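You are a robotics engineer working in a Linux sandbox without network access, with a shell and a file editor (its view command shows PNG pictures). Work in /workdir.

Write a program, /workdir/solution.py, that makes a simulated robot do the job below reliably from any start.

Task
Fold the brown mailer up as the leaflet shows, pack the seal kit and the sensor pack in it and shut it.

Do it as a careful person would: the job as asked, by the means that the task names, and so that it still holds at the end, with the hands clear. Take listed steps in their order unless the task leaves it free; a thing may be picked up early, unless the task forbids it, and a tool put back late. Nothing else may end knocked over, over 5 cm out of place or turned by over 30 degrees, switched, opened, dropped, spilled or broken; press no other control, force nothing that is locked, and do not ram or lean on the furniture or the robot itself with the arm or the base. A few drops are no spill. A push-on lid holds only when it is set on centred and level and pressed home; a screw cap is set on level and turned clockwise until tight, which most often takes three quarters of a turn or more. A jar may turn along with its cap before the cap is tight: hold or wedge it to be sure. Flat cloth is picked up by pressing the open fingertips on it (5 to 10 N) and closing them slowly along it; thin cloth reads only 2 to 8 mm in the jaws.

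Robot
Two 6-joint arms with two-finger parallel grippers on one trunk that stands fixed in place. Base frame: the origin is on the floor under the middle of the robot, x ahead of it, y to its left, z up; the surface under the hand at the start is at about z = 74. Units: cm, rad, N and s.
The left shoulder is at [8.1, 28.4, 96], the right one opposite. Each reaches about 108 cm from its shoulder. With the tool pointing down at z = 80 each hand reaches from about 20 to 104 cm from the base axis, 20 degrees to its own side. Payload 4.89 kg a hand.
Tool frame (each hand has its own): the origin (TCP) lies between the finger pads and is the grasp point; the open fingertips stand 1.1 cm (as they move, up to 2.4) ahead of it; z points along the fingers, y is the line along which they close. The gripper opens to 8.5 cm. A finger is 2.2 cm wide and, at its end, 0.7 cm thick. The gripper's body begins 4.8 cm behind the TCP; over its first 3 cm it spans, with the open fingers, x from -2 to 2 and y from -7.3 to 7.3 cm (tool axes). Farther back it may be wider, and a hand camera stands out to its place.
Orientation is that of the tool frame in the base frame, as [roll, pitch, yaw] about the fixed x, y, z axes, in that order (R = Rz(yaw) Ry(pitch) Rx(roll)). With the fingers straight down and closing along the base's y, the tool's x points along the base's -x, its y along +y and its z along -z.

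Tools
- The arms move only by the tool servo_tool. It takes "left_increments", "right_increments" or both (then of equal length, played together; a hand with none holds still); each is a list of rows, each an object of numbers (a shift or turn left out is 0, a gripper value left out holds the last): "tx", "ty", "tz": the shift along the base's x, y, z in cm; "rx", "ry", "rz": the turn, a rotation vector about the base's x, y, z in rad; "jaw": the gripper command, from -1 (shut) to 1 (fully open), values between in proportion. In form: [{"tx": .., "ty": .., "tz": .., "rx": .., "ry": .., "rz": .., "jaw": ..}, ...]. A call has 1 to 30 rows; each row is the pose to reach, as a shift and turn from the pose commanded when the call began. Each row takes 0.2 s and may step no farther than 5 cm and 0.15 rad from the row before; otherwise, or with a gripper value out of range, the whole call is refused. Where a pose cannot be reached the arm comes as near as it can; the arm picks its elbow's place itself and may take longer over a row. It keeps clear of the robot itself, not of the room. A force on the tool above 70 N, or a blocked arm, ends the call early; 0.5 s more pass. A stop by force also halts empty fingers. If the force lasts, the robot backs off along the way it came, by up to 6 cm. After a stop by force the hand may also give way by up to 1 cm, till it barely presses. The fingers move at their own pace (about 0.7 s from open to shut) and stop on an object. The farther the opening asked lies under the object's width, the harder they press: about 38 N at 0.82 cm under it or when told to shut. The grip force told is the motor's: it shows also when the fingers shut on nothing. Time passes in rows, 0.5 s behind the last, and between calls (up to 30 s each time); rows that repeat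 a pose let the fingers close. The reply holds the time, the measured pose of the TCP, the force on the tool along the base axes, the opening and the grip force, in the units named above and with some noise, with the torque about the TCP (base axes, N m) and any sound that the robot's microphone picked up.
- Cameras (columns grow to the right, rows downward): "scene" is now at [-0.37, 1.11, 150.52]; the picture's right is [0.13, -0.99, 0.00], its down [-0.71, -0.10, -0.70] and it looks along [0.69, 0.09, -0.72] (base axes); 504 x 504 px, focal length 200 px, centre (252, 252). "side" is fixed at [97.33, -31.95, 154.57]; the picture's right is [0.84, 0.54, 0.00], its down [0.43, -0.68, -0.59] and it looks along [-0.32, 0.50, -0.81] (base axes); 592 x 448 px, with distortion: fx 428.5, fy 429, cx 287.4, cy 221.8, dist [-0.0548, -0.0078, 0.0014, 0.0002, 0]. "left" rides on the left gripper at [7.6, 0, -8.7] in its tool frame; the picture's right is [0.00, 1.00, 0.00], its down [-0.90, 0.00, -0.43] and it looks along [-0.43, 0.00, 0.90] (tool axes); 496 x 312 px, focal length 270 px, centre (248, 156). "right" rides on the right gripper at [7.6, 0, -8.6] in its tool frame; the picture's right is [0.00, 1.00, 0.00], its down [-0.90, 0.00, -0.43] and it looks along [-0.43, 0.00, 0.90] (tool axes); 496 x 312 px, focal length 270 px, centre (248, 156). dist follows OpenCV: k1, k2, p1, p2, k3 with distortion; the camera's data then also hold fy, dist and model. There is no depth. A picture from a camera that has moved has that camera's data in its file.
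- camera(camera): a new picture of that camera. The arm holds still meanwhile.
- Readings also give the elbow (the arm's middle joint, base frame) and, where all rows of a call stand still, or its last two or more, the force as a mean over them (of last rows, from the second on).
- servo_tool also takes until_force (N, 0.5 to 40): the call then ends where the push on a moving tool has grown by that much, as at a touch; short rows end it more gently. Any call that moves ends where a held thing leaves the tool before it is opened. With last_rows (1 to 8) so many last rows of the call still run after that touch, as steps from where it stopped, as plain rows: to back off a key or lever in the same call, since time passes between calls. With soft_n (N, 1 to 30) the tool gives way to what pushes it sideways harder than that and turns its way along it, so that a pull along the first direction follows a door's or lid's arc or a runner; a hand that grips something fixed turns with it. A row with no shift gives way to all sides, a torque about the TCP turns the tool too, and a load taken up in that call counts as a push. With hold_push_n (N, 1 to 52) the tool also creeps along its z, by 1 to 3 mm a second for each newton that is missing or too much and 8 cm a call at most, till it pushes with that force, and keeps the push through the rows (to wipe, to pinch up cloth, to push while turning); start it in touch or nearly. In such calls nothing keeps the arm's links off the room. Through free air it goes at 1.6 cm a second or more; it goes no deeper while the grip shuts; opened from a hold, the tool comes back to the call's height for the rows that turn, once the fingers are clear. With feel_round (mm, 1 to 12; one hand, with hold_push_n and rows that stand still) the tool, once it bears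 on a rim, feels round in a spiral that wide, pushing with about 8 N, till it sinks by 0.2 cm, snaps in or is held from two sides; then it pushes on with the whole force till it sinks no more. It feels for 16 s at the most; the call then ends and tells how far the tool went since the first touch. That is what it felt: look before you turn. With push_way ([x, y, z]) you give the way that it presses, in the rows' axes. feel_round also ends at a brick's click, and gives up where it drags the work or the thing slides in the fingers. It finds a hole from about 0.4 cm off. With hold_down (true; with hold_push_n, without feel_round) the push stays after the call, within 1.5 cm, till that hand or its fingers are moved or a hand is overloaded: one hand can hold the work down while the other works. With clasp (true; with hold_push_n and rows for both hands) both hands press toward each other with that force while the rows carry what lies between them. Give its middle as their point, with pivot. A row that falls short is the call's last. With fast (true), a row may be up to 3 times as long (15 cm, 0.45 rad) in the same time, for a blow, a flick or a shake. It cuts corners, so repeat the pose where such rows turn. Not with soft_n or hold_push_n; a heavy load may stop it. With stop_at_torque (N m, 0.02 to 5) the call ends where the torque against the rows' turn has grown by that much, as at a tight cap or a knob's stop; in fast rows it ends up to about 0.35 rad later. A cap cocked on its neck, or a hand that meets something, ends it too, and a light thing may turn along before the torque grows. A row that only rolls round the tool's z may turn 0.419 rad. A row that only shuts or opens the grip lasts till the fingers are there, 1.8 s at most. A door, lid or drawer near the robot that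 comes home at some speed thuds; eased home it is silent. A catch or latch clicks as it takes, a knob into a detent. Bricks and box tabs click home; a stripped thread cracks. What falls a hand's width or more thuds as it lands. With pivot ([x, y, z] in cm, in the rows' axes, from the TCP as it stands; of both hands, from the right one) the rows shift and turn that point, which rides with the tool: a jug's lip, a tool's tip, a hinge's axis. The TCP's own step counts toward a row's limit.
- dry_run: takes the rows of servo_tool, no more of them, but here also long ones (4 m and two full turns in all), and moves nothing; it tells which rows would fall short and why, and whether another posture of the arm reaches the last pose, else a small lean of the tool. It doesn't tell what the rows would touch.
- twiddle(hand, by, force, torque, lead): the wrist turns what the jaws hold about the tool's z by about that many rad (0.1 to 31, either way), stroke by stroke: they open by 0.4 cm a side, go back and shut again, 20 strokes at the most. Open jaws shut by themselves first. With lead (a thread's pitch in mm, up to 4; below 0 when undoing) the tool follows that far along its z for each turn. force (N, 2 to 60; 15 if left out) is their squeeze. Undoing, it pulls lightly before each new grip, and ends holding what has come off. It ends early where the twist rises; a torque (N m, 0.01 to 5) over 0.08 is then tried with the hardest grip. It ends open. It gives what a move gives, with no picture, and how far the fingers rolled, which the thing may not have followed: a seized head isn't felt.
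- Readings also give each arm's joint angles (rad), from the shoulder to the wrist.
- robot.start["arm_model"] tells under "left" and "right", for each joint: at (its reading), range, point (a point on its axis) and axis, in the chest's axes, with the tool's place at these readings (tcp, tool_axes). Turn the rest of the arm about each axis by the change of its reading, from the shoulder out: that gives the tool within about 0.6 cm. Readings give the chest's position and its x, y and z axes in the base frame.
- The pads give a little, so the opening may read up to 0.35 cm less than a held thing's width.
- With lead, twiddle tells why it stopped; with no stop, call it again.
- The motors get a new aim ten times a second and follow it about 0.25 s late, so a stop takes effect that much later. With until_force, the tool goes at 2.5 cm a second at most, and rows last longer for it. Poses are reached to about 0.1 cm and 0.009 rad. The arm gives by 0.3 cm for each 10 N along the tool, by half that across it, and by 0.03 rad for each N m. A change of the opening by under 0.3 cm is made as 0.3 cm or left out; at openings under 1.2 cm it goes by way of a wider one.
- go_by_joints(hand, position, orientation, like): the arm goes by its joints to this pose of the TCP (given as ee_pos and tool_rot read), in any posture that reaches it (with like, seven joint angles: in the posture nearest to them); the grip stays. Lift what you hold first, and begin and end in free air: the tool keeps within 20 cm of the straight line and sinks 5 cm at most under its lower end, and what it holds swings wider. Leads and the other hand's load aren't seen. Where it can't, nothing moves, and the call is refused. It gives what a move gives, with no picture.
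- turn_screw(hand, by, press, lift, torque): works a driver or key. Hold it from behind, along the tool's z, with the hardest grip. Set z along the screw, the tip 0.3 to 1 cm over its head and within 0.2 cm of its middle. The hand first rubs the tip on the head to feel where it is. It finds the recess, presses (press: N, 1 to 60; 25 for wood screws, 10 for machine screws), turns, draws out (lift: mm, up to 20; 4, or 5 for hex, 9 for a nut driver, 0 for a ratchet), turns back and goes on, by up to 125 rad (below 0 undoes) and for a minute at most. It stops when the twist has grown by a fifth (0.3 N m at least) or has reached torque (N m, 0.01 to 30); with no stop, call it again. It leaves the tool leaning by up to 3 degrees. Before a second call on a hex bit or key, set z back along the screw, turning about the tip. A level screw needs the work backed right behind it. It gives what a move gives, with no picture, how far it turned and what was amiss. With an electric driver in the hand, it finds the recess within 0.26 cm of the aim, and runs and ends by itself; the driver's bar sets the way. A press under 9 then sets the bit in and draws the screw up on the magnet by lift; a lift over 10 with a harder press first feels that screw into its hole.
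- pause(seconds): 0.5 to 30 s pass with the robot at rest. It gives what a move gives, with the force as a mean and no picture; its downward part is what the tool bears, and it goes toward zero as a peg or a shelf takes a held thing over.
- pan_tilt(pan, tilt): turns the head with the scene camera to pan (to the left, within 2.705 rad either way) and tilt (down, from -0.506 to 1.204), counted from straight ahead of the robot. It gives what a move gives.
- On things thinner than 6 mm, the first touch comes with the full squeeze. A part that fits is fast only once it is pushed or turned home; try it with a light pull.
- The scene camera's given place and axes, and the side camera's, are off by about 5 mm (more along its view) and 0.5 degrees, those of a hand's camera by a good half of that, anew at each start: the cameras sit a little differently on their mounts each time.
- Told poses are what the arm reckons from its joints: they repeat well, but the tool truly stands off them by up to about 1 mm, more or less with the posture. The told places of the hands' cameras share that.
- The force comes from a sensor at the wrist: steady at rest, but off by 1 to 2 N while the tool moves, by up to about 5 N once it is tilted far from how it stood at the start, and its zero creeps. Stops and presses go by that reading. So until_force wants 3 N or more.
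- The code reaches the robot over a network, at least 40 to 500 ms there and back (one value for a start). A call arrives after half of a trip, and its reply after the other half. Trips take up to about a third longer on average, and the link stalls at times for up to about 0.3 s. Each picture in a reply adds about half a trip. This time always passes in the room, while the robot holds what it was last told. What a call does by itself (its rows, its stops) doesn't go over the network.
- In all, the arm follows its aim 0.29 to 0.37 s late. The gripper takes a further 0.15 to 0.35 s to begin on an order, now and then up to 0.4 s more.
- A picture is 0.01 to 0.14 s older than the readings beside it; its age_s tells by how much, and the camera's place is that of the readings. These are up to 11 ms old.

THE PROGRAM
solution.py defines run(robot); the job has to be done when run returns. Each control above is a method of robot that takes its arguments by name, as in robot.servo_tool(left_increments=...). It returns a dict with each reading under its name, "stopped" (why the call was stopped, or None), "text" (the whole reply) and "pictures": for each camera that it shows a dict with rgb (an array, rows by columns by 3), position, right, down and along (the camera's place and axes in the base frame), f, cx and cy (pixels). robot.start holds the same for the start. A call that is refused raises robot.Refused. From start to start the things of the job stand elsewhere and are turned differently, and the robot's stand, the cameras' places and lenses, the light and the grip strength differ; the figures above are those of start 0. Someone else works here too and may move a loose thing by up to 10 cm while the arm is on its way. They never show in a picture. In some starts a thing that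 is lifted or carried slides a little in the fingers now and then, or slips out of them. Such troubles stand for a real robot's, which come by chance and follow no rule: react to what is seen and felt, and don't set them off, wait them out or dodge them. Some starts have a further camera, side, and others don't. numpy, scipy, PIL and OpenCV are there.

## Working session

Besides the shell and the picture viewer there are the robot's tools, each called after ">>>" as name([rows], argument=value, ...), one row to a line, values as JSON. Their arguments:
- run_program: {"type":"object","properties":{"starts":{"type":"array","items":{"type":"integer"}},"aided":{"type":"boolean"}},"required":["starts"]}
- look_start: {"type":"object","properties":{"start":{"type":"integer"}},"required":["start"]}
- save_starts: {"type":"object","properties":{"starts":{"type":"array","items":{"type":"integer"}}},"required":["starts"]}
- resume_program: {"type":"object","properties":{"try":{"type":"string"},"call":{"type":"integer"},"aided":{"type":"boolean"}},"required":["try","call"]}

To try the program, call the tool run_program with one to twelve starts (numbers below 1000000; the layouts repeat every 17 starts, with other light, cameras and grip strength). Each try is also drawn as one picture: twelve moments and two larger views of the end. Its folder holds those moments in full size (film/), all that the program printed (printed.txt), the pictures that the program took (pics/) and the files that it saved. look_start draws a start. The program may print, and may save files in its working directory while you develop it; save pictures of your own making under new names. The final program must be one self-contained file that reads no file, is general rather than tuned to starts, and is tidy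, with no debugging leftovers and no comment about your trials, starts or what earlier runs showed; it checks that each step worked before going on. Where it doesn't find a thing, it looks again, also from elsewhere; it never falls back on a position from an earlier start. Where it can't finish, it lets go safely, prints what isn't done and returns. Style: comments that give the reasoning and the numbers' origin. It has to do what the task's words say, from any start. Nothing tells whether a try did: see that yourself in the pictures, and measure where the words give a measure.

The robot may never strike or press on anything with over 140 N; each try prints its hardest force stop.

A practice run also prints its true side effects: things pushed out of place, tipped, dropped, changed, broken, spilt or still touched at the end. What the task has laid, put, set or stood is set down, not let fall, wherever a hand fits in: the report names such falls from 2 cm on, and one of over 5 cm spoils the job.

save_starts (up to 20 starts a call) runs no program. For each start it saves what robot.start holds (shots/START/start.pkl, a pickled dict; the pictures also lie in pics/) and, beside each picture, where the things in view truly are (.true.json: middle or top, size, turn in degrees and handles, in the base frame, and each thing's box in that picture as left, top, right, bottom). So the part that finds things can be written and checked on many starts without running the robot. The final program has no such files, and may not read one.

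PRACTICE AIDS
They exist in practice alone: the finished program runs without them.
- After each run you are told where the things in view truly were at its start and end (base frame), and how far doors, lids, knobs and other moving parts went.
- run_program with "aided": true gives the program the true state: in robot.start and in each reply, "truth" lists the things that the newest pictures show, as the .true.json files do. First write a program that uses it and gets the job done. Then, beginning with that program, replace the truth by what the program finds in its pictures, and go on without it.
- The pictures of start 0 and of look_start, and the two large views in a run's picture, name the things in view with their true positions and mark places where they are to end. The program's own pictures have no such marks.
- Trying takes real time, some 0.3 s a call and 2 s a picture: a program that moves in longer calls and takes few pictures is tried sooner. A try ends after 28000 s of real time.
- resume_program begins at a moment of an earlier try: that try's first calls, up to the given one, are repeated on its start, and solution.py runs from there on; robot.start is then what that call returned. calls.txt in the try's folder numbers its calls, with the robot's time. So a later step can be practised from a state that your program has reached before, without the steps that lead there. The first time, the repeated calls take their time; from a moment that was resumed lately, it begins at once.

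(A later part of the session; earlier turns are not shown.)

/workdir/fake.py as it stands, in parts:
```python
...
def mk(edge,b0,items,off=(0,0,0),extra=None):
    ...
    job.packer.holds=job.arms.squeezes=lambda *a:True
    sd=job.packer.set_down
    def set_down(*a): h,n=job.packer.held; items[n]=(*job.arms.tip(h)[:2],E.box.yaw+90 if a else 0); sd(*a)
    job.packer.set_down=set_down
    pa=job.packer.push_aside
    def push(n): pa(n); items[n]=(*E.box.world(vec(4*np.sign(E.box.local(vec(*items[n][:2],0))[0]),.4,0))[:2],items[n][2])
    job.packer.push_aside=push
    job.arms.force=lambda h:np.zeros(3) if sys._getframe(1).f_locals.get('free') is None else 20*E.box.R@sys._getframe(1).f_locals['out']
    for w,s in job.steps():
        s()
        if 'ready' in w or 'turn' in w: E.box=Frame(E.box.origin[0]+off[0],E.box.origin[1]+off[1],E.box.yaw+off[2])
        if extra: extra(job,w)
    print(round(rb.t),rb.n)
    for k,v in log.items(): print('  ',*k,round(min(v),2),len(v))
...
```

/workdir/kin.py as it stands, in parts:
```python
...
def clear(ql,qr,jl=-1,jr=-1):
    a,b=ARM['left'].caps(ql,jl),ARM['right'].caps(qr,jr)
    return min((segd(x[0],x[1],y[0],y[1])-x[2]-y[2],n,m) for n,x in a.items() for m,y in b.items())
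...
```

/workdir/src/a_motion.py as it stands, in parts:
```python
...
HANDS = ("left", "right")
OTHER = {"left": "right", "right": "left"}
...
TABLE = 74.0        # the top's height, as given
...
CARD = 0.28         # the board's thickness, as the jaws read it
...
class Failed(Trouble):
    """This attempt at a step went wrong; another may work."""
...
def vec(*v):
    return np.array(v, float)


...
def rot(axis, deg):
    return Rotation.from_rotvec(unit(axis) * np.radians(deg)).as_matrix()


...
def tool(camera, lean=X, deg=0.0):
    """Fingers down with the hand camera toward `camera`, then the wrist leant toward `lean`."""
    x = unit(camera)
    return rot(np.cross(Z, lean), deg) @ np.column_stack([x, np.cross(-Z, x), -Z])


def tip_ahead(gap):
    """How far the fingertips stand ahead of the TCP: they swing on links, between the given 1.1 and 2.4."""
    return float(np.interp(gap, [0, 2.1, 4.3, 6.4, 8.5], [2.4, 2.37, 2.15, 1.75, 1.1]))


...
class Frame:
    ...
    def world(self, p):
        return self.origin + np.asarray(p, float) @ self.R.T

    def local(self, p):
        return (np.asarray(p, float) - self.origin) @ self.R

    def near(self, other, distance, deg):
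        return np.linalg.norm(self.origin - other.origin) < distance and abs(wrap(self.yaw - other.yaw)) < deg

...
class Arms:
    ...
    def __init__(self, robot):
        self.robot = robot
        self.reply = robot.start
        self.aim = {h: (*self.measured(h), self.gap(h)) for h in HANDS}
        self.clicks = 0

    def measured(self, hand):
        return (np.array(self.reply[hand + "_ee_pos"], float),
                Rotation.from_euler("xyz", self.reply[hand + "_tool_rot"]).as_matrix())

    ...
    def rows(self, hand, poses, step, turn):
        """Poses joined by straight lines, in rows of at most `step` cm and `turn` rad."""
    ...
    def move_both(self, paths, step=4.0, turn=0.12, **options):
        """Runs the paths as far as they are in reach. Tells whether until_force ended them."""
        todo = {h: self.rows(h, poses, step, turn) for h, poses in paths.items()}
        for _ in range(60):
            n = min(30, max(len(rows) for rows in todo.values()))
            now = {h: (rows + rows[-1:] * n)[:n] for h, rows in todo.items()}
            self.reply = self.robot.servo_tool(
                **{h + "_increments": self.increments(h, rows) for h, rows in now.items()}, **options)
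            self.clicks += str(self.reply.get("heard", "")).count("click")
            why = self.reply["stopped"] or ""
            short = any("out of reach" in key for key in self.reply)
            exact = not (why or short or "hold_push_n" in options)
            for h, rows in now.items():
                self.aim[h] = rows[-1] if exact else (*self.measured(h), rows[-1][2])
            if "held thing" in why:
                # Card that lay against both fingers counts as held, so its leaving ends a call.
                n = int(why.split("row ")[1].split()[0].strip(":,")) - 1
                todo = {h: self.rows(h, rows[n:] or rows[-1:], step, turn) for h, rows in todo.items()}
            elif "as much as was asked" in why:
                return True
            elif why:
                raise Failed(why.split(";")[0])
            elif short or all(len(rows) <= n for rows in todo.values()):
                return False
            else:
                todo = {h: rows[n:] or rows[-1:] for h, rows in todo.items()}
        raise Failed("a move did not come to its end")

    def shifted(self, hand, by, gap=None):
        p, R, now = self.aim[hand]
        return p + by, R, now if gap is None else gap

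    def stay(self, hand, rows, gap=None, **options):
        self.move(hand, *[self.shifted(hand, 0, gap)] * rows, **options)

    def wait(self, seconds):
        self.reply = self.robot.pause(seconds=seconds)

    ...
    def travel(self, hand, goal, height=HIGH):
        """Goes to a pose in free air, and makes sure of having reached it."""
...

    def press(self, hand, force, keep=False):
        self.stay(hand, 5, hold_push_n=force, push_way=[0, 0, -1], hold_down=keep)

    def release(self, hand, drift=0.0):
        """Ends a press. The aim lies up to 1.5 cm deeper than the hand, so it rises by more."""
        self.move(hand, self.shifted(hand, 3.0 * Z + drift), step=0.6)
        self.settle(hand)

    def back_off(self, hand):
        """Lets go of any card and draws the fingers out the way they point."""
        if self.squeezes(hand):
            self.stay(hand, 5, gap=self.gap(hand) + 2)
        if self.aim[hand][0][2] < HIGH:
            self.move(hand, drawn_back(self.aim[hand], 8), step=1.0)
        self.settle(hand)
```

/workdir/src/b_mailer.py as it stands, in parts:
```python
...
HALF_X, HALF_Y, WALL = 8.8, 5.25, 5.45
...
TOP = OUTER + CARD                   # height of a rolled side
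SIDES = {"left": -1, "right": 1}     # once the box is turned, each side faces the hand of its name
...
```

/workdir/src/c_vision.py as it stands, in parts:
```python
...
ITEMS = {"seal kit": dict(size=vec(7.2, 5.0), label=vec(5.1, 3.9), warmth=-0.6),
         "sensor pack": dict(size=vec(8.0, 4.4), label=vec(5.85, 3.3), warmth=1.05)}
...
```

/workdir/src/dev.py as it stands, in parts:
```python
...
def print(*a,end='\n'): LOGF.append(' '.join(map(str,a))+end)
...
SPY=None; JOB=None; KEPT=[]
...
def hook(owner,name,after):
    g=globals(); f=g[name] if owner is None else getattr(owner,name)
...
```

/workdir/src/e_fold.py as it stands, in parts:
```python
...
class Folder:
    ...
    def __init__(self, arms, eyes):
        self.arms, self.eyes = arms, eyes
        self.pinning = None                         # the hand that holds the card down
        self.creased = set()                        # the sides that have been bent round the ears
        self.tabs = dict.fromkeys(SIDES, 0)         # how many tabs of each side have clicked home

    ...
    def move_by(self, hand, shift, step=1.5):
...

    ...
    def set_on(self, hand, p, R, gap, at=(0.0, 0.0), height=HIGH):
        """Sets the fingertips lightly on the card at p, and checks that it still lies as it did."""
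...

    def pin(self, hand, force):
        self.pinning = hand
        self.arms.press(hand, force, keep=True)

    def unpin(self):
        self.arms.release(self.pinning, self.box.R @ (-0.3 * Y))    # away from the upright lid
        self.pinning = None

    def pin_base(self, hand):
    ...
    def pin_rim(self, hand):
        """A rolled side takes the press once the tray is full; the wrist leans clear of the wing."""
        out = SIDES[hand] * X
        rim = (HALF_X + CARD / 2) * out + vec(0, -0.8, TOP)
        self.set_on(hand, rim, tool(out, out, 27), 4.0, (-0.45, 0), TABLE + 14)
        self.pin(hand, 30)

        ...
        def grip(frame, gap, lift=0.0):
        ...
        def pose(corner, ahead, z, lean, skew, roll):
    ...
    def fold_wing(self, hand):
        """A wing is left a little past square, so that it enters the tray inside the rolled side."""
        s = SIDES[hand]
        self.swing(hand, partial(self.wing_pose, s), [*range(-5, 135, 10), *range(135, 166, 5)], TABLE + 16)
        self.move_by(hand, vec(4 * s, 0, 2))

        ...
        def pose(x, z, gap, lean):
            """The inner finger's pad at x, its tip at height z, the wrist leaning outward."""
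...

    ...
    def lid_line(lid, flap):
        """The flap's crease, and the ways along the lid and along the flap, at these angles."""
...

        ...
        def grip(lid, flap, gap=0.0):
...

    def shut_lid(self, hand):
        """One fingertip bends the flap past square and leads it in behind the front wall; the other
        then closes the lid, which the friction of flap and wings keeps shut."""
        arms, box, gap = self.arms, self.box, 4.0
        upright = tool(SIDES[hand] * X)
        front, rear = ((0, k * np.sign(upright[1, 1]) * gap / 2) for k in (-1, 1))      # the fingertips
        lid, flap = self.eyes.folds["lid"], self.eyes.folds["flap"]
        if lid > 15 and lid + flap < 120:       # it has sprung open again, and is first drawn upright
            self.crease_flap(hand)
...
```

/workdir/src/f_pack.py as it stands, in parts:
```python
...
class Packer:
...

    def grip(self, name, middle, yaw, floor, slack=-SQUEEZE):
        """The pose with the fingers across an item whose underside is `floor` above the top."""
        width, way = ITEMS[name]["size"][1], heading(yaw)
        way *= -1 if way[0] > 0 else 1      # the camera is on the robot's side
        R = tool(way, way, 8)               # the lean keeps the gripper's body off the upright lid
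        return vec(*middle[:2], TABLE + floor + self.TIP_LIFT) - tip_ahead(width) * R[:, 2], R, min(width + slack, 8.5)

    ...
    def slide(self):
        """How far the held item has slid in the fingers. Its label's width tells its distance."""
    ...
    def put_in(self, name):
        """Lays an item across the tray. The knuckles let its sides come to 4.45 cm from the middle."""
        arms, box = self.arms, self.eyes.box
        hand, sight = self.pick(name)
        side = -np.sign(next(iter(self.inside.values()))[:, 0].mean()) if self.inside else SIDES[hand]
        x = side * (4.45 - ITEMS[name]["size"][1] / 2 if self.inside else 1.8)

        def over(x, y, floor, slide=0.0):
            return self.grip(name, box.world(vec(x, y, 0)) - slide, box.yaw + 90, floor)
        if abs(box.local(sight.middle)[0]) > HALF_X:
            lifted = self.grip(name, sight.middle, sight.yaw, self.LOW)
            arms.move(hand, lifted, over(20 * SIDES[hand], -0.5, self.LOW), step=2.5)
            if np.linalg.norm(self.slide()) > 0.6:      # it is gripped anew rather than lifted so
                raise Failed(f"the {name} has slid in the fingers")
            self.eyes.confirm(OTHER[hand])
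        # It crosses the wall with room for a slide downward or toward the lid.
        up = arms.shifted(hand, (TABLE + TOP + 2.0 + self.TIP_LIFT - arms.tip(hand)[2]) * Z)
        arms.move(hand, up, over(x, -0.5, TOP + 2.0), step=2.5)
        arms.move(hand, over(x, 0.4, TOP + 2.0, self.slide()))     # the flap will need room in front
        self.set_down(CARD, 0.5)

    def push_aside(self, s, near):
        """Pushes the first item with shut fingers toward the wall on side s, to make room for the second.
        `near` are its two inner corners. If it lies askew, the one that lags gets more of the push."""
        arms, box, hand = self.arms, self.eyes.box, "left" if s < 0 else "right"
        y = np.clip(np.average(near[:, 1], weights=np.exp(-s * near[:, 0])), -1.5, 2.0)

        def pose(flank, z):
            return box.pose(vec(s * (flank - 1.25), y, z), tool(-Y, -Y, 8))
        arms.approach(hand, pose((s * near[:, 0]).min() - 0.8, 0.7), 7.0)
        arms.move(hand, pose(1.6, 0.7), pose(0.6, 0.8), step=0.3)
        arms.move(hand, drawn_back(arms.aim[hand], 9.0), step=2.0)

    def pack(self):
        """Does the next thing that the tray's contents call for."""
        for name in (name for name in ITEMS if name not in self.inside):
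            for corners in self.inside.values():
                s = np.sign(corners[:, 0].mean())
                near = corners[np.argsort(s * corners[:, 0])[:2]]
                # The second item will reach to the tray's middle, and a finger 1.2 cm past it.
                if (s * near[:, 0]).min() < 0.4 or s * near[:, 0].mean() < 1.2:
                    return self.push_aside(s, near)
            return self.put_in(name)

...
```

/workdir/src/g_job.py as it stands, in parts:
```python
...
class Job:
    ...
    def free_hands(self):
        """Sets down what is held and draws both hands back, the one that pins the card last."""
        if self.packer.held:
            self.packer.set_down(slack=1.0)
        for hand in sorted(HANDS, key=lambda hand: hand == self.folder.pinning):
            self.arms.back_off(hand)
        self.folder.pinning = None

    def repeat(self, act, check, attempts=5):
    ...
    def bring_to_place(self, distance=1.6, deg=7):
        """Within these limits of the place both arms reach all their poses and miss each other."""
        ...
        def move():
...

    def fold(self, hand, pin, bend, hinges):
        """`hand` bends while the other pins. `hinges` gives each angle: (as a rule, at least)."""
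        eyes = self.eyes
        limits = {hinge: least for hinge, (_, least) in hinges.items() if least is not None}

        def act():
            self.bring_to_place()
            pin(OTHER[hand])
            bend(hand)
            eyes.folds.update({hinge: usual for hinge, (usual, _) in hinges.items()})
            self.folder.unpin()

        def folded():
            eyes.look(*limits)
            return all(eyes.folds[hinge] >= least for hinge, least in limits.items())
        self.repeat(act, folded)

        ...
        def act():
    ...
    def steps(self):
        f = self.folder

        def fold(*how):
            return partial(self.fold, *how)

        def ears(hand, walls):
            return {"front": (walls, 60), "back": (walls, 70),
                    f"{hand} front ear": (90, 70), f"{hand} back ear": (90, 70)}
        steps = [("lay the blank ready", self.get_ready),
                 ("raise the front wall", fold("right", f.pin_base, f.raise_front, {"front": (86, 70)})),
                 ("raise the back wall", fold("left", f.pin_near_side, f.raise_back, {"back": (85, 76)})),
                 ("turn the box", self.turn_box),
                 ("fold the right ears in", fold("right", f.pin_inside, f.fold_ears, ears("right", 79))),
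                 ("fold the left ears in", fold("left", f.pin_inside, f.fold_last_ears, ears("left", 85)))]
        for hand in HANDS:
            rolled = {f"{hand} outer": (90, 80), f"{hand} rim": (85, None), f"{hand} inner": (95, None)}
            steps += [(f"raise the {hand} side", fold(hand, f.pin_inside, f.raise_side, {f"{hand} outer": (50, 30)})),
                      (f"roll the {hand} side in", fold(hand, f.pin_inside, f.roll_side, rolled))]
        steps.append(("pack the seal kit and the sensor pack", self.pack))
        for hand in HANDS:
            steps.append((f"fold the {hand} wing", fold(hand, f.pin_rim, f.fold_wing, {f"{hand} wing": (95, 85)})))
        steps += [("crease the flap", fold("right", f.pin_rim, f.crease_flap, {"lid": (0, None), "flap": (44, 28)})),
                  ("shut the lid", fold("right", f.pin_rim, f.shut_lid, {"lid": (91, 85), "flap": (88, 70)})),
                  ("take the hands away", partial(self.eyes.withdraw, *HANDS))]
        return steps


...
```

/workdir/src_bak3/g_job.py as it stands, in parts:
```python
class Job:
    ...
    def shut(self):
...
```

```bash
cd /workdir && for s in 102 103 104 105 107 111; do echo $s; grep -E "INSIDE|push_aside|set_down" runs/039_start$s/log.txt | tail -12 | cut -c1-200 | sed 's/array//g' | cut -c1-170; done; cat stats.py | head -40
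```

```text
102
383 . put_in/set_down! l[-1.89  0.28  0.76] F[-0.3  0.5 -0.5] g4.91/19 M[0. 0.] -0 F89 B89 lfe89 lbe89 lO90 lW86 lI94 rfe89 rbe89 rO90 rW84 rI95
384 . put_in/set_down l[-1.89  0.26  0.87] F[-0.2  0.4 -0.7] g5.52/0 M[0. 0.] -0 F89 B89 lfe89 lbe89 lO90 lW86 lI94 rfe89 rbe89 rO90 rW84 rI95
385 . put_in/set_down l[-1.9   0.2   9.82] F[-0.8  0.4 -0.6] g5.52/0 M[0. 0.] -0 F89 B89 lfe89 lbe89 lO90 lW86 lI94 rfe89 rbe89 rO90 rW84 rI95
394 INSIDE {'seal kit': (([-4.4, -3.4]), ([0.7, 3.9]))}
396 . push_aside/approach l[2.78 0.09 0.66] F[ 0.3  0.6 -0.5] g0.00/27 M[0. 0.] -0 F89 B89 lfe89 lbe89 lO90 lW86 lI94 rfe89 rbe89 rO90 rW84 rI95
397 . pack/push_aside l[0.62 0.11 0.77] F[-0.5  0.5 -0.4] g0.00/27 M[0. 0.] -0 F89 B89 lfe89 lbe89 lO90 lW86 lI94 rfe89 rbe89 rO90 rW84 rI95
398 . pack/push_aside l[ 0.66 -1.08  9.71] F[-0.9  0.5 -1.4] g0.00/26 M[0. 0.] -0 F89 B89 lfe89 lbe89 lO90 lW86 lI94 rfe89 rbe89 rO90 rW84 rI95
407 INSIDE {'seal kit': (([-6.6, -3.5]), ([-1.4,  3.8]))}
420 . put_in/set_down! r[2.23 0.49 0.77] F[ 0.3 -0.7  1. ] g4.33/19 M[0. 0.] -0 F89 B89 lfe89 lbe89 lO90 lW86 lI94 rfe89 rbe89 rO90 rW84 rI95
421 . put_in/set_down r[2.23 0.47 0.87] F[ 0.5 -0.4  0.8] g4.87/0 M[0. 0.] -0 F89 B89 lfe89 lbe89 lO90 lW86 lI94 rfe89 rbe89 rO90 rW84 rI95
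422 . put_in/set_down r[2.24 0.44 9.92] F[ 0.4 -0.   0.2] g4.87/0 M[0. 0.] -0 F89 B89 lfe89 lbe89 lO90 lW86 lI94 rfe89 rbe89 rO90 rW84 rI95
431 INSIDE {'seal kit': (([-6.6, -3.4]), ([-1.6,  3.8])), 'sensor pack': (([ 0.1, -3.6]), ([4.5, 4.4]))}
103
346 . put_in/set_down! l[-1.81  0.37  0.75] F[ 0.7 -0.   1.4] g4.92/15 M[ 0.1 -0. ] -0 F89 B89 lG6 lfe89 lbe89 lO90 lW85 lI94 rfe89 rbe89 rO90 rW88 rI92
347 . put_in/set_down l[-1.81  0.36  0.86] F[1.  0.1 1.3] g5.52/0 M[ 0.1 -0. ] -0 F89 B89 lG6 lfe89 lbe89 lO90 lW85 lI94 rfe89 rbe89 rO90 rW88 rI92
348 . put_in/set_down l[-1.81  0.36  9.95] F[ 0.4 -0.3  0.9] g5.52/0 M[ 0.1 -0. ] -0 F89 B89 lG6 lfe89 lbe89 lO90 lW85 lI94 rfe89 rbe89 rO90 rW88 rI92
357 INSIDE {'seal kit': (([-4.4, -3.2]), ([0.6, 4. ]))}
359 . push_aside/approach l[2.69 0.49 0.71] F[ 0.9 -0.8  0.9] g0.00/33 M[ 0.1 -0. ] -0 F89 B89 lG6 lfe89 lbe89 lO90 lW85 lI94 rfe89 rbe89 rO90 rW88 rI92
360 . pack/push_aside l[0.68 0.49 0.85] F[-0.3 -0.1  0.8] g0.00/33 M[ 0.1 -0. ] -0 F89 B89 lG6 lfe89 lbe89 lO90 lW85 lI94 rfe89 rbe89 rO90 rW88 rI92
361 . pack/push_aside l[ 0.63 -0.78  9.65] F[-0.  -0.7  0.5] g0.00/33 M[ 0.1 -0. ] -0 F89 B89 lG6 lfe89 lbe89 lO90 lW85 lI94 rfe89 rbe89 rO90 rW88 rI92
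370 INSIDE {'seal kit': (([-6.7, -3.2]), ([-1.6,  4. ]))}
383 . put_in/set_down! r[2.29 0.42 0.81] F[ 0.2  0.1 -0.6] g4.36/16 M[ 0.1 -0. ] -0 F89 B89 lG6 lfe89 lbe89 lO90 lW85 lI94 rfe89 rbe89 rO90 rW88 rI92
384 . put_in/set_down r[2.29 0.41 0.91] F[ 0.3  0.2 -0.9] g4.88/0 M[ 0.1 -0. ] -0 F89 B89 lG6 lfe89 lbe89 lO90 lW85 lI94 rfe89 rbe89 rO90 rW88 rI92
385 . put_in/set_down r[2.32 0.37 9.91] F[ 0.3  0.2 -1.6] g4.88/0 M[ 0.1 -0. ] -0 F89 B89 lG6 lfe89 lbe89 lO90 lW85 lI94 rfe89 rbe89 rO90 rW88 rI92
394 INSIDE {'seal kit': (([-6.7, -3.2]), ([-1.7,  4.1])), 'sensor pack': (([ 0. , -3.5]), ([4.5, 4.5]))}
104
337 . put_in/set_down! l[-1.88  0.3   0.78] F[-0.4 -1.3  0.8] g4.93/14 M[ 0.1 -0. ] 0 F89 B89 lfe89 lbe89 lO90 lW85 lI94 rfe89 rbe89 rO90 rW84 rI95
338 . put_in/set_down l[-1.87  0.29  0.9 ] F[ 0.2 -0.9  0.1] g5.57/0 M[ 0.1 -0. ] 0 F89 B89 lfe89 lbe89 lO90 lW85 lI94 rfe89 rbe89 rO90 rW84 rI95
339 . put_in/set_down l[-1.85  0.25  9.81] F[ 0.  -1.4 -0.4] g5.57/0 M[ 0.1 -0. ] 0 F89 B89 lfe89 lbe89 lO90 lW85 lI94 rfe89 rbe89 rO90 rW84 rI95
348 INSIDE {'seal kit': (([-4.4, -3.3]), ([0.7, 3.9]))}
350 . push_aside/approach l[2.72 0.28 0.68] F[ 0.2 -0.8 -0.2] g0.00/32 M[ 0.1 -0. ] 0 F89 B89 lfe89 lbe89 lO90 lW85 lI94 rfe89 rbe89 rO90 rW84 rI95
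351 . pack/push_aside l[0.67 0.25 0.81] F[ 0.3 -0.5 -0.2] g0.00/31 M[ 0.1 -0. ] 0 F89 B89 lfe89 lbe89 lO90 lW85 lI94 rfe89 rbe89 rO90 rW84 rI95
352 . pack/push_aside l[ 0.66 -0.98  9.68] F[ 0.2 -1.1 -0.1] g0.00/32 M[ 0.1 -0. ] 0 F89 B89 lfe89 lbe89 lO90 lW85 lI94 rfe89 rbe89 rO90 rW84 rI95
361 INSIDE {'seal kit': (([-6.7, -3.4]), ([-1.5,  3.9]))}
374 . put_in/set_down! r[2.39 0.25 0.75] F[-1.8  0.4  0.6] g4.35/16 M[ 0.1 -0. ] 0 F89 B89 lfe89 lbe89 lO90 lW85 lI94 rfe89 rbe89 rO90 rW84 rI95
375 . put_in/set_down r[2.39 0.15 0.86] F[-1.9  0.5  0.2] g4.86/0 M[ 0.2 -0. ] 0 F89 B89 lfe89 lbe89 lO90 lW85 lI94 rfe89 rbe89 rO90 rW84 rI95
376 . put_in/set_down r[2.4  0.15 9.87] F[-1.4  0.2 -0.8] g4.86/0 M[ 0.2 -0. ] 0 F89 B89 lfe89 lbe89 lO90 lW85 lI94 rfe89 rbe89 rO90 rW84 rI95
385 INSIDE {'seal kit': (([-6.7, -3.3]), ([-1.6,  3.9])), 'sensor pack': (([ 0.2, -3.8]), ([4.6, 4.2]))}
105
338 . put_in/set_down! l[-1.87  0.46  0.73] F[-1.6  0.2  0.2] g4.92/14 M[ 0.  -0.1] -0 F89 B89 lG5 lfe89 lbe89 lO90 lW84 lI95 rfe89 rbe89 rO90 rW85 rI94
339 . put_in/set_down l[-1.87  0.44  0.84] F[-1.5  0.1 -0.2] g5.52/0 M[ 0.  -0.1] -0 F89 B89 lG5 lfe89 lbe89 lO90 lW84 lI95 rfe89 rbe89 rO90 rW85 rI94
340 . put_in/set_down l[-1.87  0.42  9.84] F[-0.9  0.4  0.4] g5.52/0 M[ 0.  -0.1] -0 F89 B89 lG5 lfe89 lbe89 lO90 lW84 lI95 rfe89 rbe89 rO90 rW85 rI94
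349 INSIDE {'seal kit': (([-4.4, -3.2]), ([0.7, 4.1]))}
351 . push_aside/approach l[2.72 0.32 0.68] F[-0.4  0.1  1.2] g0.00/25 M[ 0.  -0.1] -0 F89 B89 lG5 lfe89 lbe89 lO90 lW84 lI95 rfe89 rbe89 rO90 rW85 rI94
352 . pack/push_aside l[0.67 0.31 0.79] F[-0.9 -0.2 -0.1] g0.00/25 M[ 0.  -0.1] -0 F89 B89 lG5 lfe89 lbe89 lO90 lW84 lI95 rfe89 rbe89 rO90 rW85 rI94
353 . pack/push_aside l[ 0.67 -0.93  9.69] F[-0.2  0.1  0. ] g0.00/25 M[ 0.  -0.1] -0 F89 B89 lG5 lfe89 lbe89 lO90 lW84 lI95 rfe89 rbe89 rO90 rW85 rI94
362 INSIDE {'seal kit': (([-6.6, -3.2]), ([-1.5,  4.1]))}
375 . put_in/set_down! r[2.22 0.4  0.73] F[ 1.4 -0.1  0.9] g4.32/14 M[ 0.  -0.1] -0 F89 B89 lG5 lfe89 lbe89 lO90 lW84 lI95 rfe89 rbe89 rO90 rW85 rI94
376 . put_in/set_down r[2.22 0.39 0.84] F[1.  0.3 0.6] g4.88/0 M[ 0.  -0.1] -0 F89 B89 lG5 lfe89 lbe89 lO90 lW84 lI95 rfe89 rbe89 rO90 rW85 rI94
377 . put_in/set_down r[2.27 0.36 9.88] F[ 1.4 -0.3 -0.3] g4.88/0 M[ 0.  -0.1] -0 F89 B89 lG5 lfe89 lbe89 lO90 lW84 lI95 rfe89 rbe89 rO90 rW85 rI94
386 INSIDE {'seal kit': (([-6.8, -3.3]), ([-1.6,  4. ])), 'sensor pack': (([ 0. , -3.7]), ([4.4, 4.3]))}
107
357 . put_in/set_down! l[-1.85  0.22  0.76] F[ 0.8 -0.3  0.7] g4.91/21 M[-0.  -0.1] 0 F89 B89 lfe89 lbe89 lO90 lW83 lI96 rfe89 rbe89 rO90 rW84 rI96
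358 . put_in/set_down l[-1.85  0.21  0.88] F[ 0.8 -0.2 -0.2] g5.53/0 M[-0.  -0.1] 0 F89 B89 lfe89 lbe89 lO90 lW83 lI96 rfe89 rbe89 rO90 rW84 rI96
359 . put_in/set_down l[-1.86  0.18  9.88] F[ 0.7 -0.1 -0.7] g5.53/0 M[-0.  -0.1] 0 F89 B89 lfe89 lbe89 lO90 lW83 lI96 rfe89 rbe89 rO90 rW84 rI96
368 INSIDE {'seal kit': (([-4.4, -3.4]), ([0.6, 3.8]))}
370 . push_aside/approach l[2.66 0.11 0.66] F[ 0.7  0.1 -0.1] g0.00/29 M[-0.  -0.1] 0 F89 B89 lfe89 lbe89 lO90 lW83 lI96 rfe89 rbe89 rO90 rW84 rI96
371 . pack/push_aside l[0.6  0.12 0.77] F[ 0.7 -0.1 -0.8] g0.00/29 M[-0.  -0.1] 0 F89 B89 lfe89 lbe89 lO90 lW83 lI96 rfe89 rbe89 rO90 rW84 rI96
372 . pack/push_aside l[ 0.62 -1.12  9.71] F[ 0.9  0.  -0.5] g0.00/29 M[-0.  -0.1] 0 F89 B89 lfe89 lbe89 lO90 lW83 lI96 rfe89 rbe89 rO90 rW84 rI96
381 INSIDE {'seal kit': (([-6.6, -3.5]), ([-1.5,  3.8]))}
394 . put_in/set_down! r[2.13 0.28 0.77] F[ 0.8 -1.2 -0.2] g4.32/21 M[ 0.1 -0.1] 0 F89 B89 lfe89 lbe89 lO90 lW83 lI96 rfe89 rbe89 rO90 rW84 rI96
395 . put_in/set_down r[2.13 0.26 0.89] F[ 0.8 -1.  -0.9] g4.96/0 M[ 0.1 -0.1] 0 F89 B89 lfe89 lbe89 lO90 lW83 lI96 rfe89 rbe89 rO90 rW84 rI96
396 . put_in/set_down r[2.13 0.16 9.9 ] F[ 0.7 -1.  -1.2] g4.96/0 M[ 0.1 -0.1] 0 F89 B89 lfe89 lbe89 lO90 lW83 lI96 rfe89 rbe89 rO90 rW84 rI96
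405 INSIDE {'seal kit': (([-6.8, -3.5]), ([-1.7,  3.8])), 'sensor pack': (([-0. , -3.7]), ([4.4, 4.3]))}
111
358 . put_in/set_down! l[-1.81  0.33  0.76] F[0.7 0.4 1. ] g4.92/19 M[0.1 0. ] -1 F89 B89 lG4 lfe89 lbe89 lO90 lW84 lI96 rfe89 rbe89 rO90 rW88 rI92
359 . put_in/set_down l[-1.81  0.32  0.87] F[ 0.8 -0.3  0.6] g5.53/0 M[0.1 0. ] -1 F89 B89 lG4 lfe89 lbe89 lO90 lW84 lI96 rfe89 rbe89 rO90 rW88 rI92
360 . put_in/set_down l[-1.83  0.32  9.91] F[ 1.3 -0.2 -0.3] g5.53/0 M[0.1 0. ] -1 F89 B89 lG4 lfe89 lbe89 lO90 lW84 lI96 rfe89 rbe89 rO90 rW88 rI92
369 INSIDE {'seal kit': (([-4.4, -3.1]), ([0.6, 4.1]))}
371 . push_aside/approach l[2.64 0.57 0.73] F[ 1.1 -0.   0.2] g0.00/27 M[ 0.1 -0. ] -1 F89 B89 lG4 lfe89 lbe89 lO90 lW84 lI96 rfe89 rbe89 rO90 rW88 rI92
372 . pack/push_aside l[0.62 0.58 0.79] F[ 0.8  0.2 -0.1] g0.00/27 M[ 0.1 -0. ] -1 F89 B89 lG4 lfe89 lbe89 lO90 lW84 lI96 rfe89 rbe89 rO90 rW88 rI92
373 . pack/push_aside l[ 0.58 -0.74  9.71] F[ 0.9 -0.  -0.4] g0.00/27 M[ 0.1 -0. ] -1 F89 B89 lG4 lfe89 lbe89 lO90 lW84 lI96 rfe89 rbe89 rO90 rW88 rI92
382 INSIDE {'seal kit': (([-6.6, -3.1]), ([-1.4,  4.3]))}
395 . put_in/set_down r[2.29 0.48 0.67] F[0.7 0.3 1.7] g4.35/20 M[0.1 0. ] -1 F89 B89 lG4 lfe89 lbe89 lO90 lW84 lI96 rfe89 rbe89 rO90 rW88 rI92
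396 . put_in/set_down r[2.28 0.46 0.68] F[ 0.2  1.2 -0.5] g4.96/0 M[0.1 0. ] -1 F89 B89 lG4 lfe89 lbe89 lO90 lW84 lI96 rfe89 rbe89 rO90 rW88 rI92
397 . put_in/set_down r[2.31 0.42 9.73] F[ 1.2  0.6 -1.6] g4.96/0 M[0.1 0. ] -1 F89 B89 lG4 lfe89 lbe89 lO90 lW84 lI96 rfe89 rbe89 rO90 rW88 rI92
406 INSIDE {'seal kit': (([-6.8, -3. ]), ([-1.6,  4.3])), 'sensor pack': (([-0. , -3.7]), ([4.4, 4.4]))}
from sim import *
from geo import *
def sample(c,P):
    uv=proj(c,P); h,w=c['rgb'].shape[:2]; ok=(uv[:,0]>1)&(uv[:,0]<w-2)&(uv[:,1]>1)&(uv[:,1]<(h-2 if h>400 else 185))
    uv=uv[ok].astype(int); return c['rgb'][uv[:,1],uv[:,0]].astype(float)
def uvs(a): return np.log((a[:,0]+8)/(a[:,2]+8)), np.log((a[:,0]+8)/(a[:,1]+8))
rng=np.random.default_rng(0)
for i in range(0,37,2):
    T=truth(i); s=start(i); m=T['brown mailer']; box=Frame(*m['centre'][:2],m['yaw'])
    for cam in ('scene','left','right'):
        c=s['pictures'][cam]
        card=sample(c,box.world(np.c_[rng.uniform(-7,7,500),rng.uniform(-9,22,500),np.zeros(500)]))
        tab=sample(c,np.c_[rng.uniform(64,90,2000),rng.uniform(-48,48,2000),np.full(2000,74)])
        if len(card)<30 or len(tab)<50: continue
        u,v=uvs(tab); k=u<np.percentile(u,25)+.25; u0,v0=np.median(u[k]),np.median(v[k])
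        uc,vc=uvs(card)
        out=f"{i} {cam[0]} tab {np.median(tab[k],0)} u{u0:.2f}±{u[k].std():.2f} card {np.median(card,0)} du {np.median(uc)-u0:.2f} dv {np.median(vc)-v0:.2f}"
        for n in ('seal kit','sensor pack'):
            t=T[n]; f=Frame(*t['centre'][:2],t['yaw']); a=sample(c,f.world(np.c_[rng.uniform(-4,4,900),rng.uniform(-3,3,900),np.full(900,1.)]))
            if len(a)>600:
                u,v=uvs(a); q=8 if n=='seal kit' else 92; out+=f" | {n[:4]} {np.percentile(u,q)-u0:.2f} {np.percentile(v,q)-v0:.2f}"
        print(out)
```

```bash
cd /workdir && python3 - <<'EOF'
import re
def sub(path, old, new):
    s=open(path).read(); assert s.count(old)==1,(path,old,s.count(old)); open(path,'w').write(s.replace(old,new))
A='src/a_motion.py'; E='src/e_fold.py'; P='src/f_pack.py'; J='src/g_job.py'
sub(A,'''        self.clicks = 0

''','''        self.clicks = 0
        self.pins = {}      # for a hand that holds the card down: the height under which it has slid off

''')
sub(A,'''                self.aim[h] = rows[-1] if exact else (*self.measured(h), rows[-1][2])
''','''                self.aim[h] = rows[-1] if exact else (*self.measured(h), rows[-1][2])
            if any(self.measured(h)[0][2] < floor for h, floor in self.pins.items()):
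                raise Failed("the hand that holds the card down has slid off")
''')
sub(A,'''    def press(self, hand, force, keep=False):
        self.stay(hand, 5, hold_push_n=force, push_way=[0, 0, -1], hold_down=keep)

    def release(self, hand, drift=0.0):
        """Ends a press. The aim lies up to 1.5 cm deeper than the hand, so it rises by more."""
''','''    def press(self, hand, force, keep=False):
        if keep:
            self.pins[hand] = self.measured(hand)[0][2] - 0.7       # pads and card give by up to 0.3
        self.stay(hand, 5, hold_push_n=force, push_way=[0, 0, -1], hold_down=keep)

    def release(self, hand, drift=0.0):
        """Ends a press. The aim lies up to 1.5 cm deeper than the hand, so it rises by more."""
        self.pins.pop(hand, None)
''')
sub(E,'''        self.pinning = None                         # the hand that holds the card down
''','')
sub(E,'''    def pin(self, hand, force):
        self.pinning = hand
        self.arms.press(hand, force, keep=True)

    def unpin(self):
        self.arms.release(self.pinning, self.box.R @ (-0.3 * Y))    # away from the upright lid
        self.pinning = None
''','''    def unpin(self, hand):
        self.arms.release(hand, self.box.R @ (-0.3 * Y))    # away from the upright lid
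''')
s=open(E).read(); s=re.sub(r'self\.pin\(hand, (\d+)\)',r'self.arms.press(hand, \1, keep=True)',s); open(E,'w').write(s)
sub(E,'''        """A rolled side takes the press once the tray is full; the wrist leans clear of the wing."""
        out = SIDES[hand] * X
        rim = (HALF_X + CARD / 2) * out + vec(0, -0.8, TOP)
        self.set_on(hand, rim, tool(out, out, 27), 4.0, (-0.45, 0), TABLE + 14)
''','''        """A rolled side takes the press once the tray is full. The hand stands forward, clear of the
        wing, and leans no more than the other arm needs: a steep fingertip would creep off the rim."""
        out = SIDES[hand] * X
        rim = (HALF_X + CARD / 2) * out + vec(0, -1.6, TOP)
        self.set_on(hand, rim, tool(out, out, 17), 4.0, (-0.25, 0), TABLE + 14)
''')
sub(E,'''*range(135, 166, 5)], TABLE + 16)''','''*range(135, 161, 5)], TABLE + 16)''')
old=open(E).read(); i=old.index('    def shut_lid(self, hand):')
open(E,'w').write(old[:i]+'''    def flap_inside(self):
        """Free of the front wall, the flap springs back to less than 60 degrees, as does the lid."""
        return self.eyes.folds["lid"] + self.eyes.folds["flap"] > 135

    def tuck_flap(self, hand, upright, gap):
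        """The front fingertip bends the flap past square and leads it in behind the front wall."""
        arms, box = self.arms, self.box
        front, rear = ((0, k * np.sign(upright[1, 1]) * gap / 2) for k in (-1, 1))      # the fingertips

        def tuck(lid, flap, off=0.0):
            """The front fingertip on the flap and, once that is bent enough, the rear one on the lid."""
            crease, up, on = self.lid_line(lid, flap)
            tip = crease + 3.2 * on + (CARD / 2 + off) * np.cross(on, X)
            depth = CARD / 2 - (tip - crease) @ np.cross(up, X)
            lean = max(lid - np.degrees(np.arccos(min(depth / gap, 1.0))), -5.0)
            return box.pose(tip, rot(X, lean) @ upright, gap, front)
        arms.travel(hand, tuck(-8, 42, 1.5))
        # The flap's end reaches the front wall's height at a lid angle of 60. It clears the wall from
        # a flap angle of 103 on; arm and creases give by up to 10 degrees.
        path = np.array([(-8, 45), (8, 70), (22, 95), (36, 113), (50, 122), (60, 122), (67, 115)])
        arms.move(hand, *[tuck(*at) for a, b in zip(path, path[1:]) for at in np.linspace(a, b, 6)], step=0.6)
        # The wrist straightens, which lifts the front finger off the flap before it meets the wall.
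        p, R, _ = arms.aim[hand]
        behind = np.linalg.norm(box.local(p + R @ vec(*rear, tip_ahead(gap))) - self.lid_line(67, 0)[0])
        lean = np.degrees(np.arccos(-R[2, 2]))
        for lid, share in ((69, 0.9), (72, 0.7), (75, 0.45), (79, 0.2), (83, 0.0), (86, 0.0)):
            crease, up, _ = self.lid_line(lid, 0)
            tip = crease - behind * up + CARD / 2 * np.cross(up, X)
            arms.move(hand, box.pose(tip, rot(X, share * lean) @ upright, gap, rear), step=0.3)

    def shut_lid(self, hand):
        """Tucks the flap in and presses the lid down; the friction of flap and wings keeps it shut."""
        arms, box, upright, gap = self.arms, self.box, tool(SIDES[hand] * X), 4.0
        if self.flap_inside():
            arms.travel(hand, box.pose(vec(0, -3.0, TOP + 4), upright, gap))
        else:
            self.tuck_flap(hand, upright, gap)
        self.eyes.folds.update(lid=85, flap=88)
        arms.move(hand, arms.shifted(hand, (TABLE + WALL - 0.25 - arms.tip(hand)[2]) * Z), step=0.1, until_force=12)
        # The cameras cannot tell the last 5 degrees, but the fingertip's height does.
        if box.local(arms.tip(hand))[2] > TOP + 0.1:
            raise Failed("the lid does not go all the way down")
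        arms.wait(20)       # the lid's crease loses much of its spring meanwhile
        self.move_by(hand, 5 * Z, 0.5)
''')
sub(J,'''        for hand in sorted(HANDS, key=lambda hand: hand == self.folder.pinning):
            self.arms.back_off(hand)
        self.folder.pinning = None
''','''        hands = sorted(HANDS, key=lambda hand: hand in self.arms.pins)
        self.arms.pins.clear()
        for hand in hands:
            self.arms.back_off(hand)
''')
sub(J,'''    def fold(self, hand, pin, bend, hinges):''','''    def fold(self, hand, pin, bend, hinges, prepare=lambda: None):''')
sub(J,'''        def act():
            self.bring_to_place()
            pin(OTHER[hand])''','''        def act():
            prepare()
            self.bring_to_place()
            pin(OTHER[hand])''')
sub(J,"self.folder.unpin()","self.folder.unpin(OTHER[hand])")
sub(J,'''        steps += [("crease the flap", fold("right", f.pin_rim, f.crease_flap, {"lid": (0, None), "flap": (44, 28)})),
                  ("shut the lid", fold("right", f.pin_rim, f.shut_lid, {"lid": (91, 85), "flap": (88, 70)})),
                  ("take the hands away", partial(self.eyes.withdraw, *HANDS))]
        return steps
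''','''        crease = fold("right", f.pin_rim, f.crease_flap, {"lid": (0, -10), "flap": (44, 32)})

        def reopen():
            """A lid whose flap has missed the tray stands half open; creasing anew draws it upright."""
            if self.eyes.folds["lid"] > 15 and not f.flap_inside():
                crease()
        steps += [("crease the flap", crease),
                  ("shut the lid", fold("right", f.pin_rim, f.shut_lid, {"lid": (91, 85), "flap": (88, 70)}, reopen)),
                  ("take the hands away", partial(self.eyes.withdraw, *HANDS))]
        return steps
''')
sub(P,'''    def grip(self, name, middle, yaw, floor, slack=-SQUEEZE):''','''    def grip(self, name, middle, yaw, floor, slack=-SQUEEZE, tilt=0.0):''')
sub(P,'''        way *= -1 if way[0] > 0 else 1      # the camera is on the robot's side
        R = tool(way, way, 8)               # the lean keeps the gripper's body off the upright lid
''','''        way *= -1 if way[0] > 0 else 1              # the camera is on the robot's side
        R = rot(way, tilt) @ tool(way, way, 8)      # the lean keeps the gripper's body off the upright lid
''')
sub(P,'''        """Lays an item across the tray. The knuckles let its sides come to 4.45 cm from the middle."""''',
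'''        """Lays an item across the tray. The finger's link meets the wall when the item's side is 4.45 cm
        from the middle. The second item is tilted by 9 degrees, which lets it go 0.75 cm farther."""''')
sub(P,'''        x = side * (4.45 - ITEMS[name]["size"][1] / 2 if self.inside else 1.8)

        def over(x, y, floor, slide=0.0):
            return self.grip(name, box.world(vec(x, y, 0)) - slide, box.yaw + 90, floor)
''','''        x, tilt = side * (vec(5.2 - ITEMS[name]["size"][1] / 2, 9) if self.inside else vec(1.8, 0))

        def over(x, y, floor, slide=0.0, tilt=0.0):
            return self.grip(name, box.world(vec(x, y, 0)) - slide, box.yaw + 90, floor, tilt=tilt)
''')
sub(P,'''        arms.move(hand, over(x, 0.4, TOP + 2.0, self.slide()))     # the flap will need room in front''',
'''        arms.move(hand, over(x, 0.4, TOP + 2.0, self.slide(), tilt))      # the flap will need room in front''')
sub(P,"pose(1.6, 0.7), pose(0.6, 0.8)","pose(1.1, 0.7), pose(0.1, 0.8)")
sub(P,'''                # The second item will reach to the tray's middle, and a finger 1.2 cm past it.
                if (s * near[:, 0]).min() < 0.4 or s * near[:, 0].mean() < 1.2:''','''                # The second item will come to 0.8 cm from the tray's middle, and a finger 1.4 cm farther.
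                if (s * near[:, 0]).min() < -0.2 or s * near[:, 0].mean() < 0.6:''')
sub('fake.py',"    def push(n): pa(n); items[n]=(*E.box.world(vec(4*np.sign(E.box.local(vec(*items[n][:2],0))[0]),.4,0))[:2],items[n][2])",
"    def push(s,near): n=next(iter(job.packer.inside)); pa(s,near); items[n]=(*E.box.world(vec(3.55*s,.4,0))[:2],items[n][2])")
EOF
cat >> src/dev.py <<'EOF'
SINK={}
def _sink(r,arms,*a,**k):
    for h,f in arms.pins.items(): SINK[h]=max(SINK.get(h,-9),f+0.7-arms.measured(h)[0][2])
hook(Arms,'move_both',_sink)
hook(Folder,'unpin',lambda r,f,h:print(SPY.n,'SINK',h,round(SINK.pop(h,-9),2)))
EOF
python3 build.py && (python3 fake.py 0:60.4 > /tmp/f1.txt & python3 fake.py 3:55:1,1,5 > /tmp/f2.txt; wait; cat /tmp/f1.txt /tmp/f2.txt); cat runs/039_start107/states.txt | python3 -c "
import sys; d=eval(sys.stdin.read()); print(list(d))"; grep -h "==" runs/039_start107/log.txt | cut -c1-40
```

```text
An attempt failed: the side has not closed round the ears.
An attempt failed: the side has not closed round the ears.
An attempt failed: the side has not closed round the ears.
An attempt failed: the side has not closed round the ears.
An attempt failed: the side has not closed round the ears.
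An attempt failed: the side has not closed round the ears.
An attempt failed: the side has not closed round the ears.
An attempt failed: the side has not closed round the ears.
An attempt failed: the side has not closed round the ears.
An attempt failed: the side has not closed round the ears.
[101, 128, 160, 170, 193, 226, 251, 285, 311, 344, 405, 423, 441, 461, 526, 527]
101 == lay the blank ready M[ 0. -0.] 0 
128 == raise the front wall M[-0. -0.] 0
160 == raise the back wall M[-0.  -0.1] 
170 == turn the box M[0. 0.] 0 F85 B82 l
193 == fold the right ears in M[ 0. -0.]
226 == fold the left ears in M[-0.1  0. 
251 == raise the left side M[ 0. -0.] 0 
285 == roll the left side in M[ 0.  -0.1
311 == raise the right side M[-0. -0.] 0
344 == roll the right side in M[-0.  -0.
405 == pack the seal kit and the sensor 
423 == fold the left wing M[ 0.  -0.1] -
441 == fold the right wing M[-0. -0.] 0 
461 == crease the flap M[ 0.  -0.1] -0 F
526 == shut the lid M[ 0.1 -0.1] -0 F90 
527 == take the hands away M[ 0.1 -0.1] Traceback (most recent call last):
  File "/workdir/fake.py", line 70, in <module>
    mk(float(a[1]),g('brown mailer'),{n:g(n) for n in ITEMS},*([eval(a[2])] if a[2:] else []))
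    ~~^^^^^^^^^^^^^^^^^^^^^^^^^^^^^^^^^^^^^^^^^^^^^^^^^^^^^^^^^^^^^^^^^^^^^^^^^^^^^^^^^^^^^^^^
  File "/workdir/fake.py", line 62, in mk
    s()
    ~^^
  File "<string>", line 1330, in fold
  File "<string>", line 1269, in repeat
sim.Trouble: 5 attempts did not do it
Traceback (most recent call last):
  File "/workdir/fake.py", line 70, in <module>
    mk(float(a[1]),g('brown mailer'),{n:g(n) for n in ITEMS},*([eval(a[2])] if a[2:] else []))
    ~~^^^^^^^^^^^^^^^^^^^^^^^^^^^^^^^^^^^^^^^^^^^^^^^^^^^^^^^^^^^^^^^^^^^^^^^^^^^^^^^^^^^^^^^^
  File "/workdir/fake.py", line 62, in mk
    s()
    ~^^
  File "<string>", line 1330, in fold
  File "<string>", line 1269, in repeat
sim.Trouble: 5 attempts did not do it
```

```bash
cd /workdir && python3 - <<'EOF'
s=open('fake.py').read()
s=s.replace("    for w,s in job.steps():","    gp=job.arms.gap; job.arms.gap=lambda h:.9 if sys._getframe(1).f_code.co_name=='roll_side' else gp(h)\n    for w,s in job.steps():")
open('fake.py','w').write(s)
EOF
(python3 fake.py 0:60.4 > /tmp/f1.txt 2>&1 & python3 fake.py 3:55:1,1,5 > /tmp/f2.txt 2>&1; wait; cat /tmp/f1.txt /tmp/f2.txt)
```

```text
1138 339
   bring_to_place/drag/drag w2/fa 0.42 26
   bring_to_place/drag/drag w2/fb 1.59 8
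   drag/drag/release w2/fb 3.16 3
   drag/release/settle w2/fb 3.16 2
   raise_front/sweep fa/fb 2.62 5
   roll_side kn/box 2.09 14
   roll_side/move_by kn/box 3.43 1
   roll_side box/kn 2.09 14
   roll_side/move_by box/kn 3.43 1
   pack/put_in/pick left table:pad+ 0.2 3
   put_in/set_down/set_down left base:pad+ 0.1 4
   put_in/set_down/set_down left table:pad+ 0.38 1
   put_in/set_down/set_down left left inner:link+ 0.34 3
   push/push_aside/approach left base:pad+ 0.27 1
   pack/push/push_aside left base:pad+ 0.27 7
   pack/put_in/pick right table:pad+ 0.24 3
   put_in/set_down/set_down right base:pad+ -0.13 5
   put_in/set_down/set_down right table:pad+ -0.04 5
   put_in/set_down/set_down right right rim:fing- 0.45 3
   put_in/set_down/set_down right right inner:fing- 0.32 3
   shut_lid/tuck_flap box/box 2.39 12
   shut_lid box/box 2.39 6
   shut_lid/move_by box/box 2.4 6
   unpin/release box/box 2.39 4
   unpin/release/settle box/box 2.39 2
   folded/look box/box 2.5 2
1129 337
   raise_front/sweep fa/fb 2.62 5
   roll_side kn/box 2.09 14
   roll_side/move_by kn/box 3.43 1
   roll_side box/kn 2.09 14
   roll_side/move_by box/kn 3.43 1
   pack/put_in/pick left table:pad+ 0.2 3
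   put_in/set_down/set_down left base:pad+ 0.1 4
   put_in/set_down/set_down left table:pad+ 0.38 1
   put_in/set_down/set_down left left inner:link+ 0.34 3
   push/push_aside/approach left base:pad+ 0.27 1
   pack/push/push_aside left base:pad+ 0.27 7
   pack/put_in/pick right table:pad+ 0.24 3
   put_in/set_down/set_down right base:pad+ -0.13 5
   put_in/set_down/set_down right table:pad+ -0.04 5
   put_in/set_down/set_down right right rim:fing- 0.45 3
   put_in/set_down/set_down right right inner:fing- 0.32 3
   shut_lid/tuck_flap box/box 2.39 12
   shut_lid box/box 2.39 6
   shut_lid/move_by box/box 2.4 6
   unpin/release box/box 2.39 4
   unpin/release/settle box/box 2.39 2
   folded/look box/box 2.5 2
```

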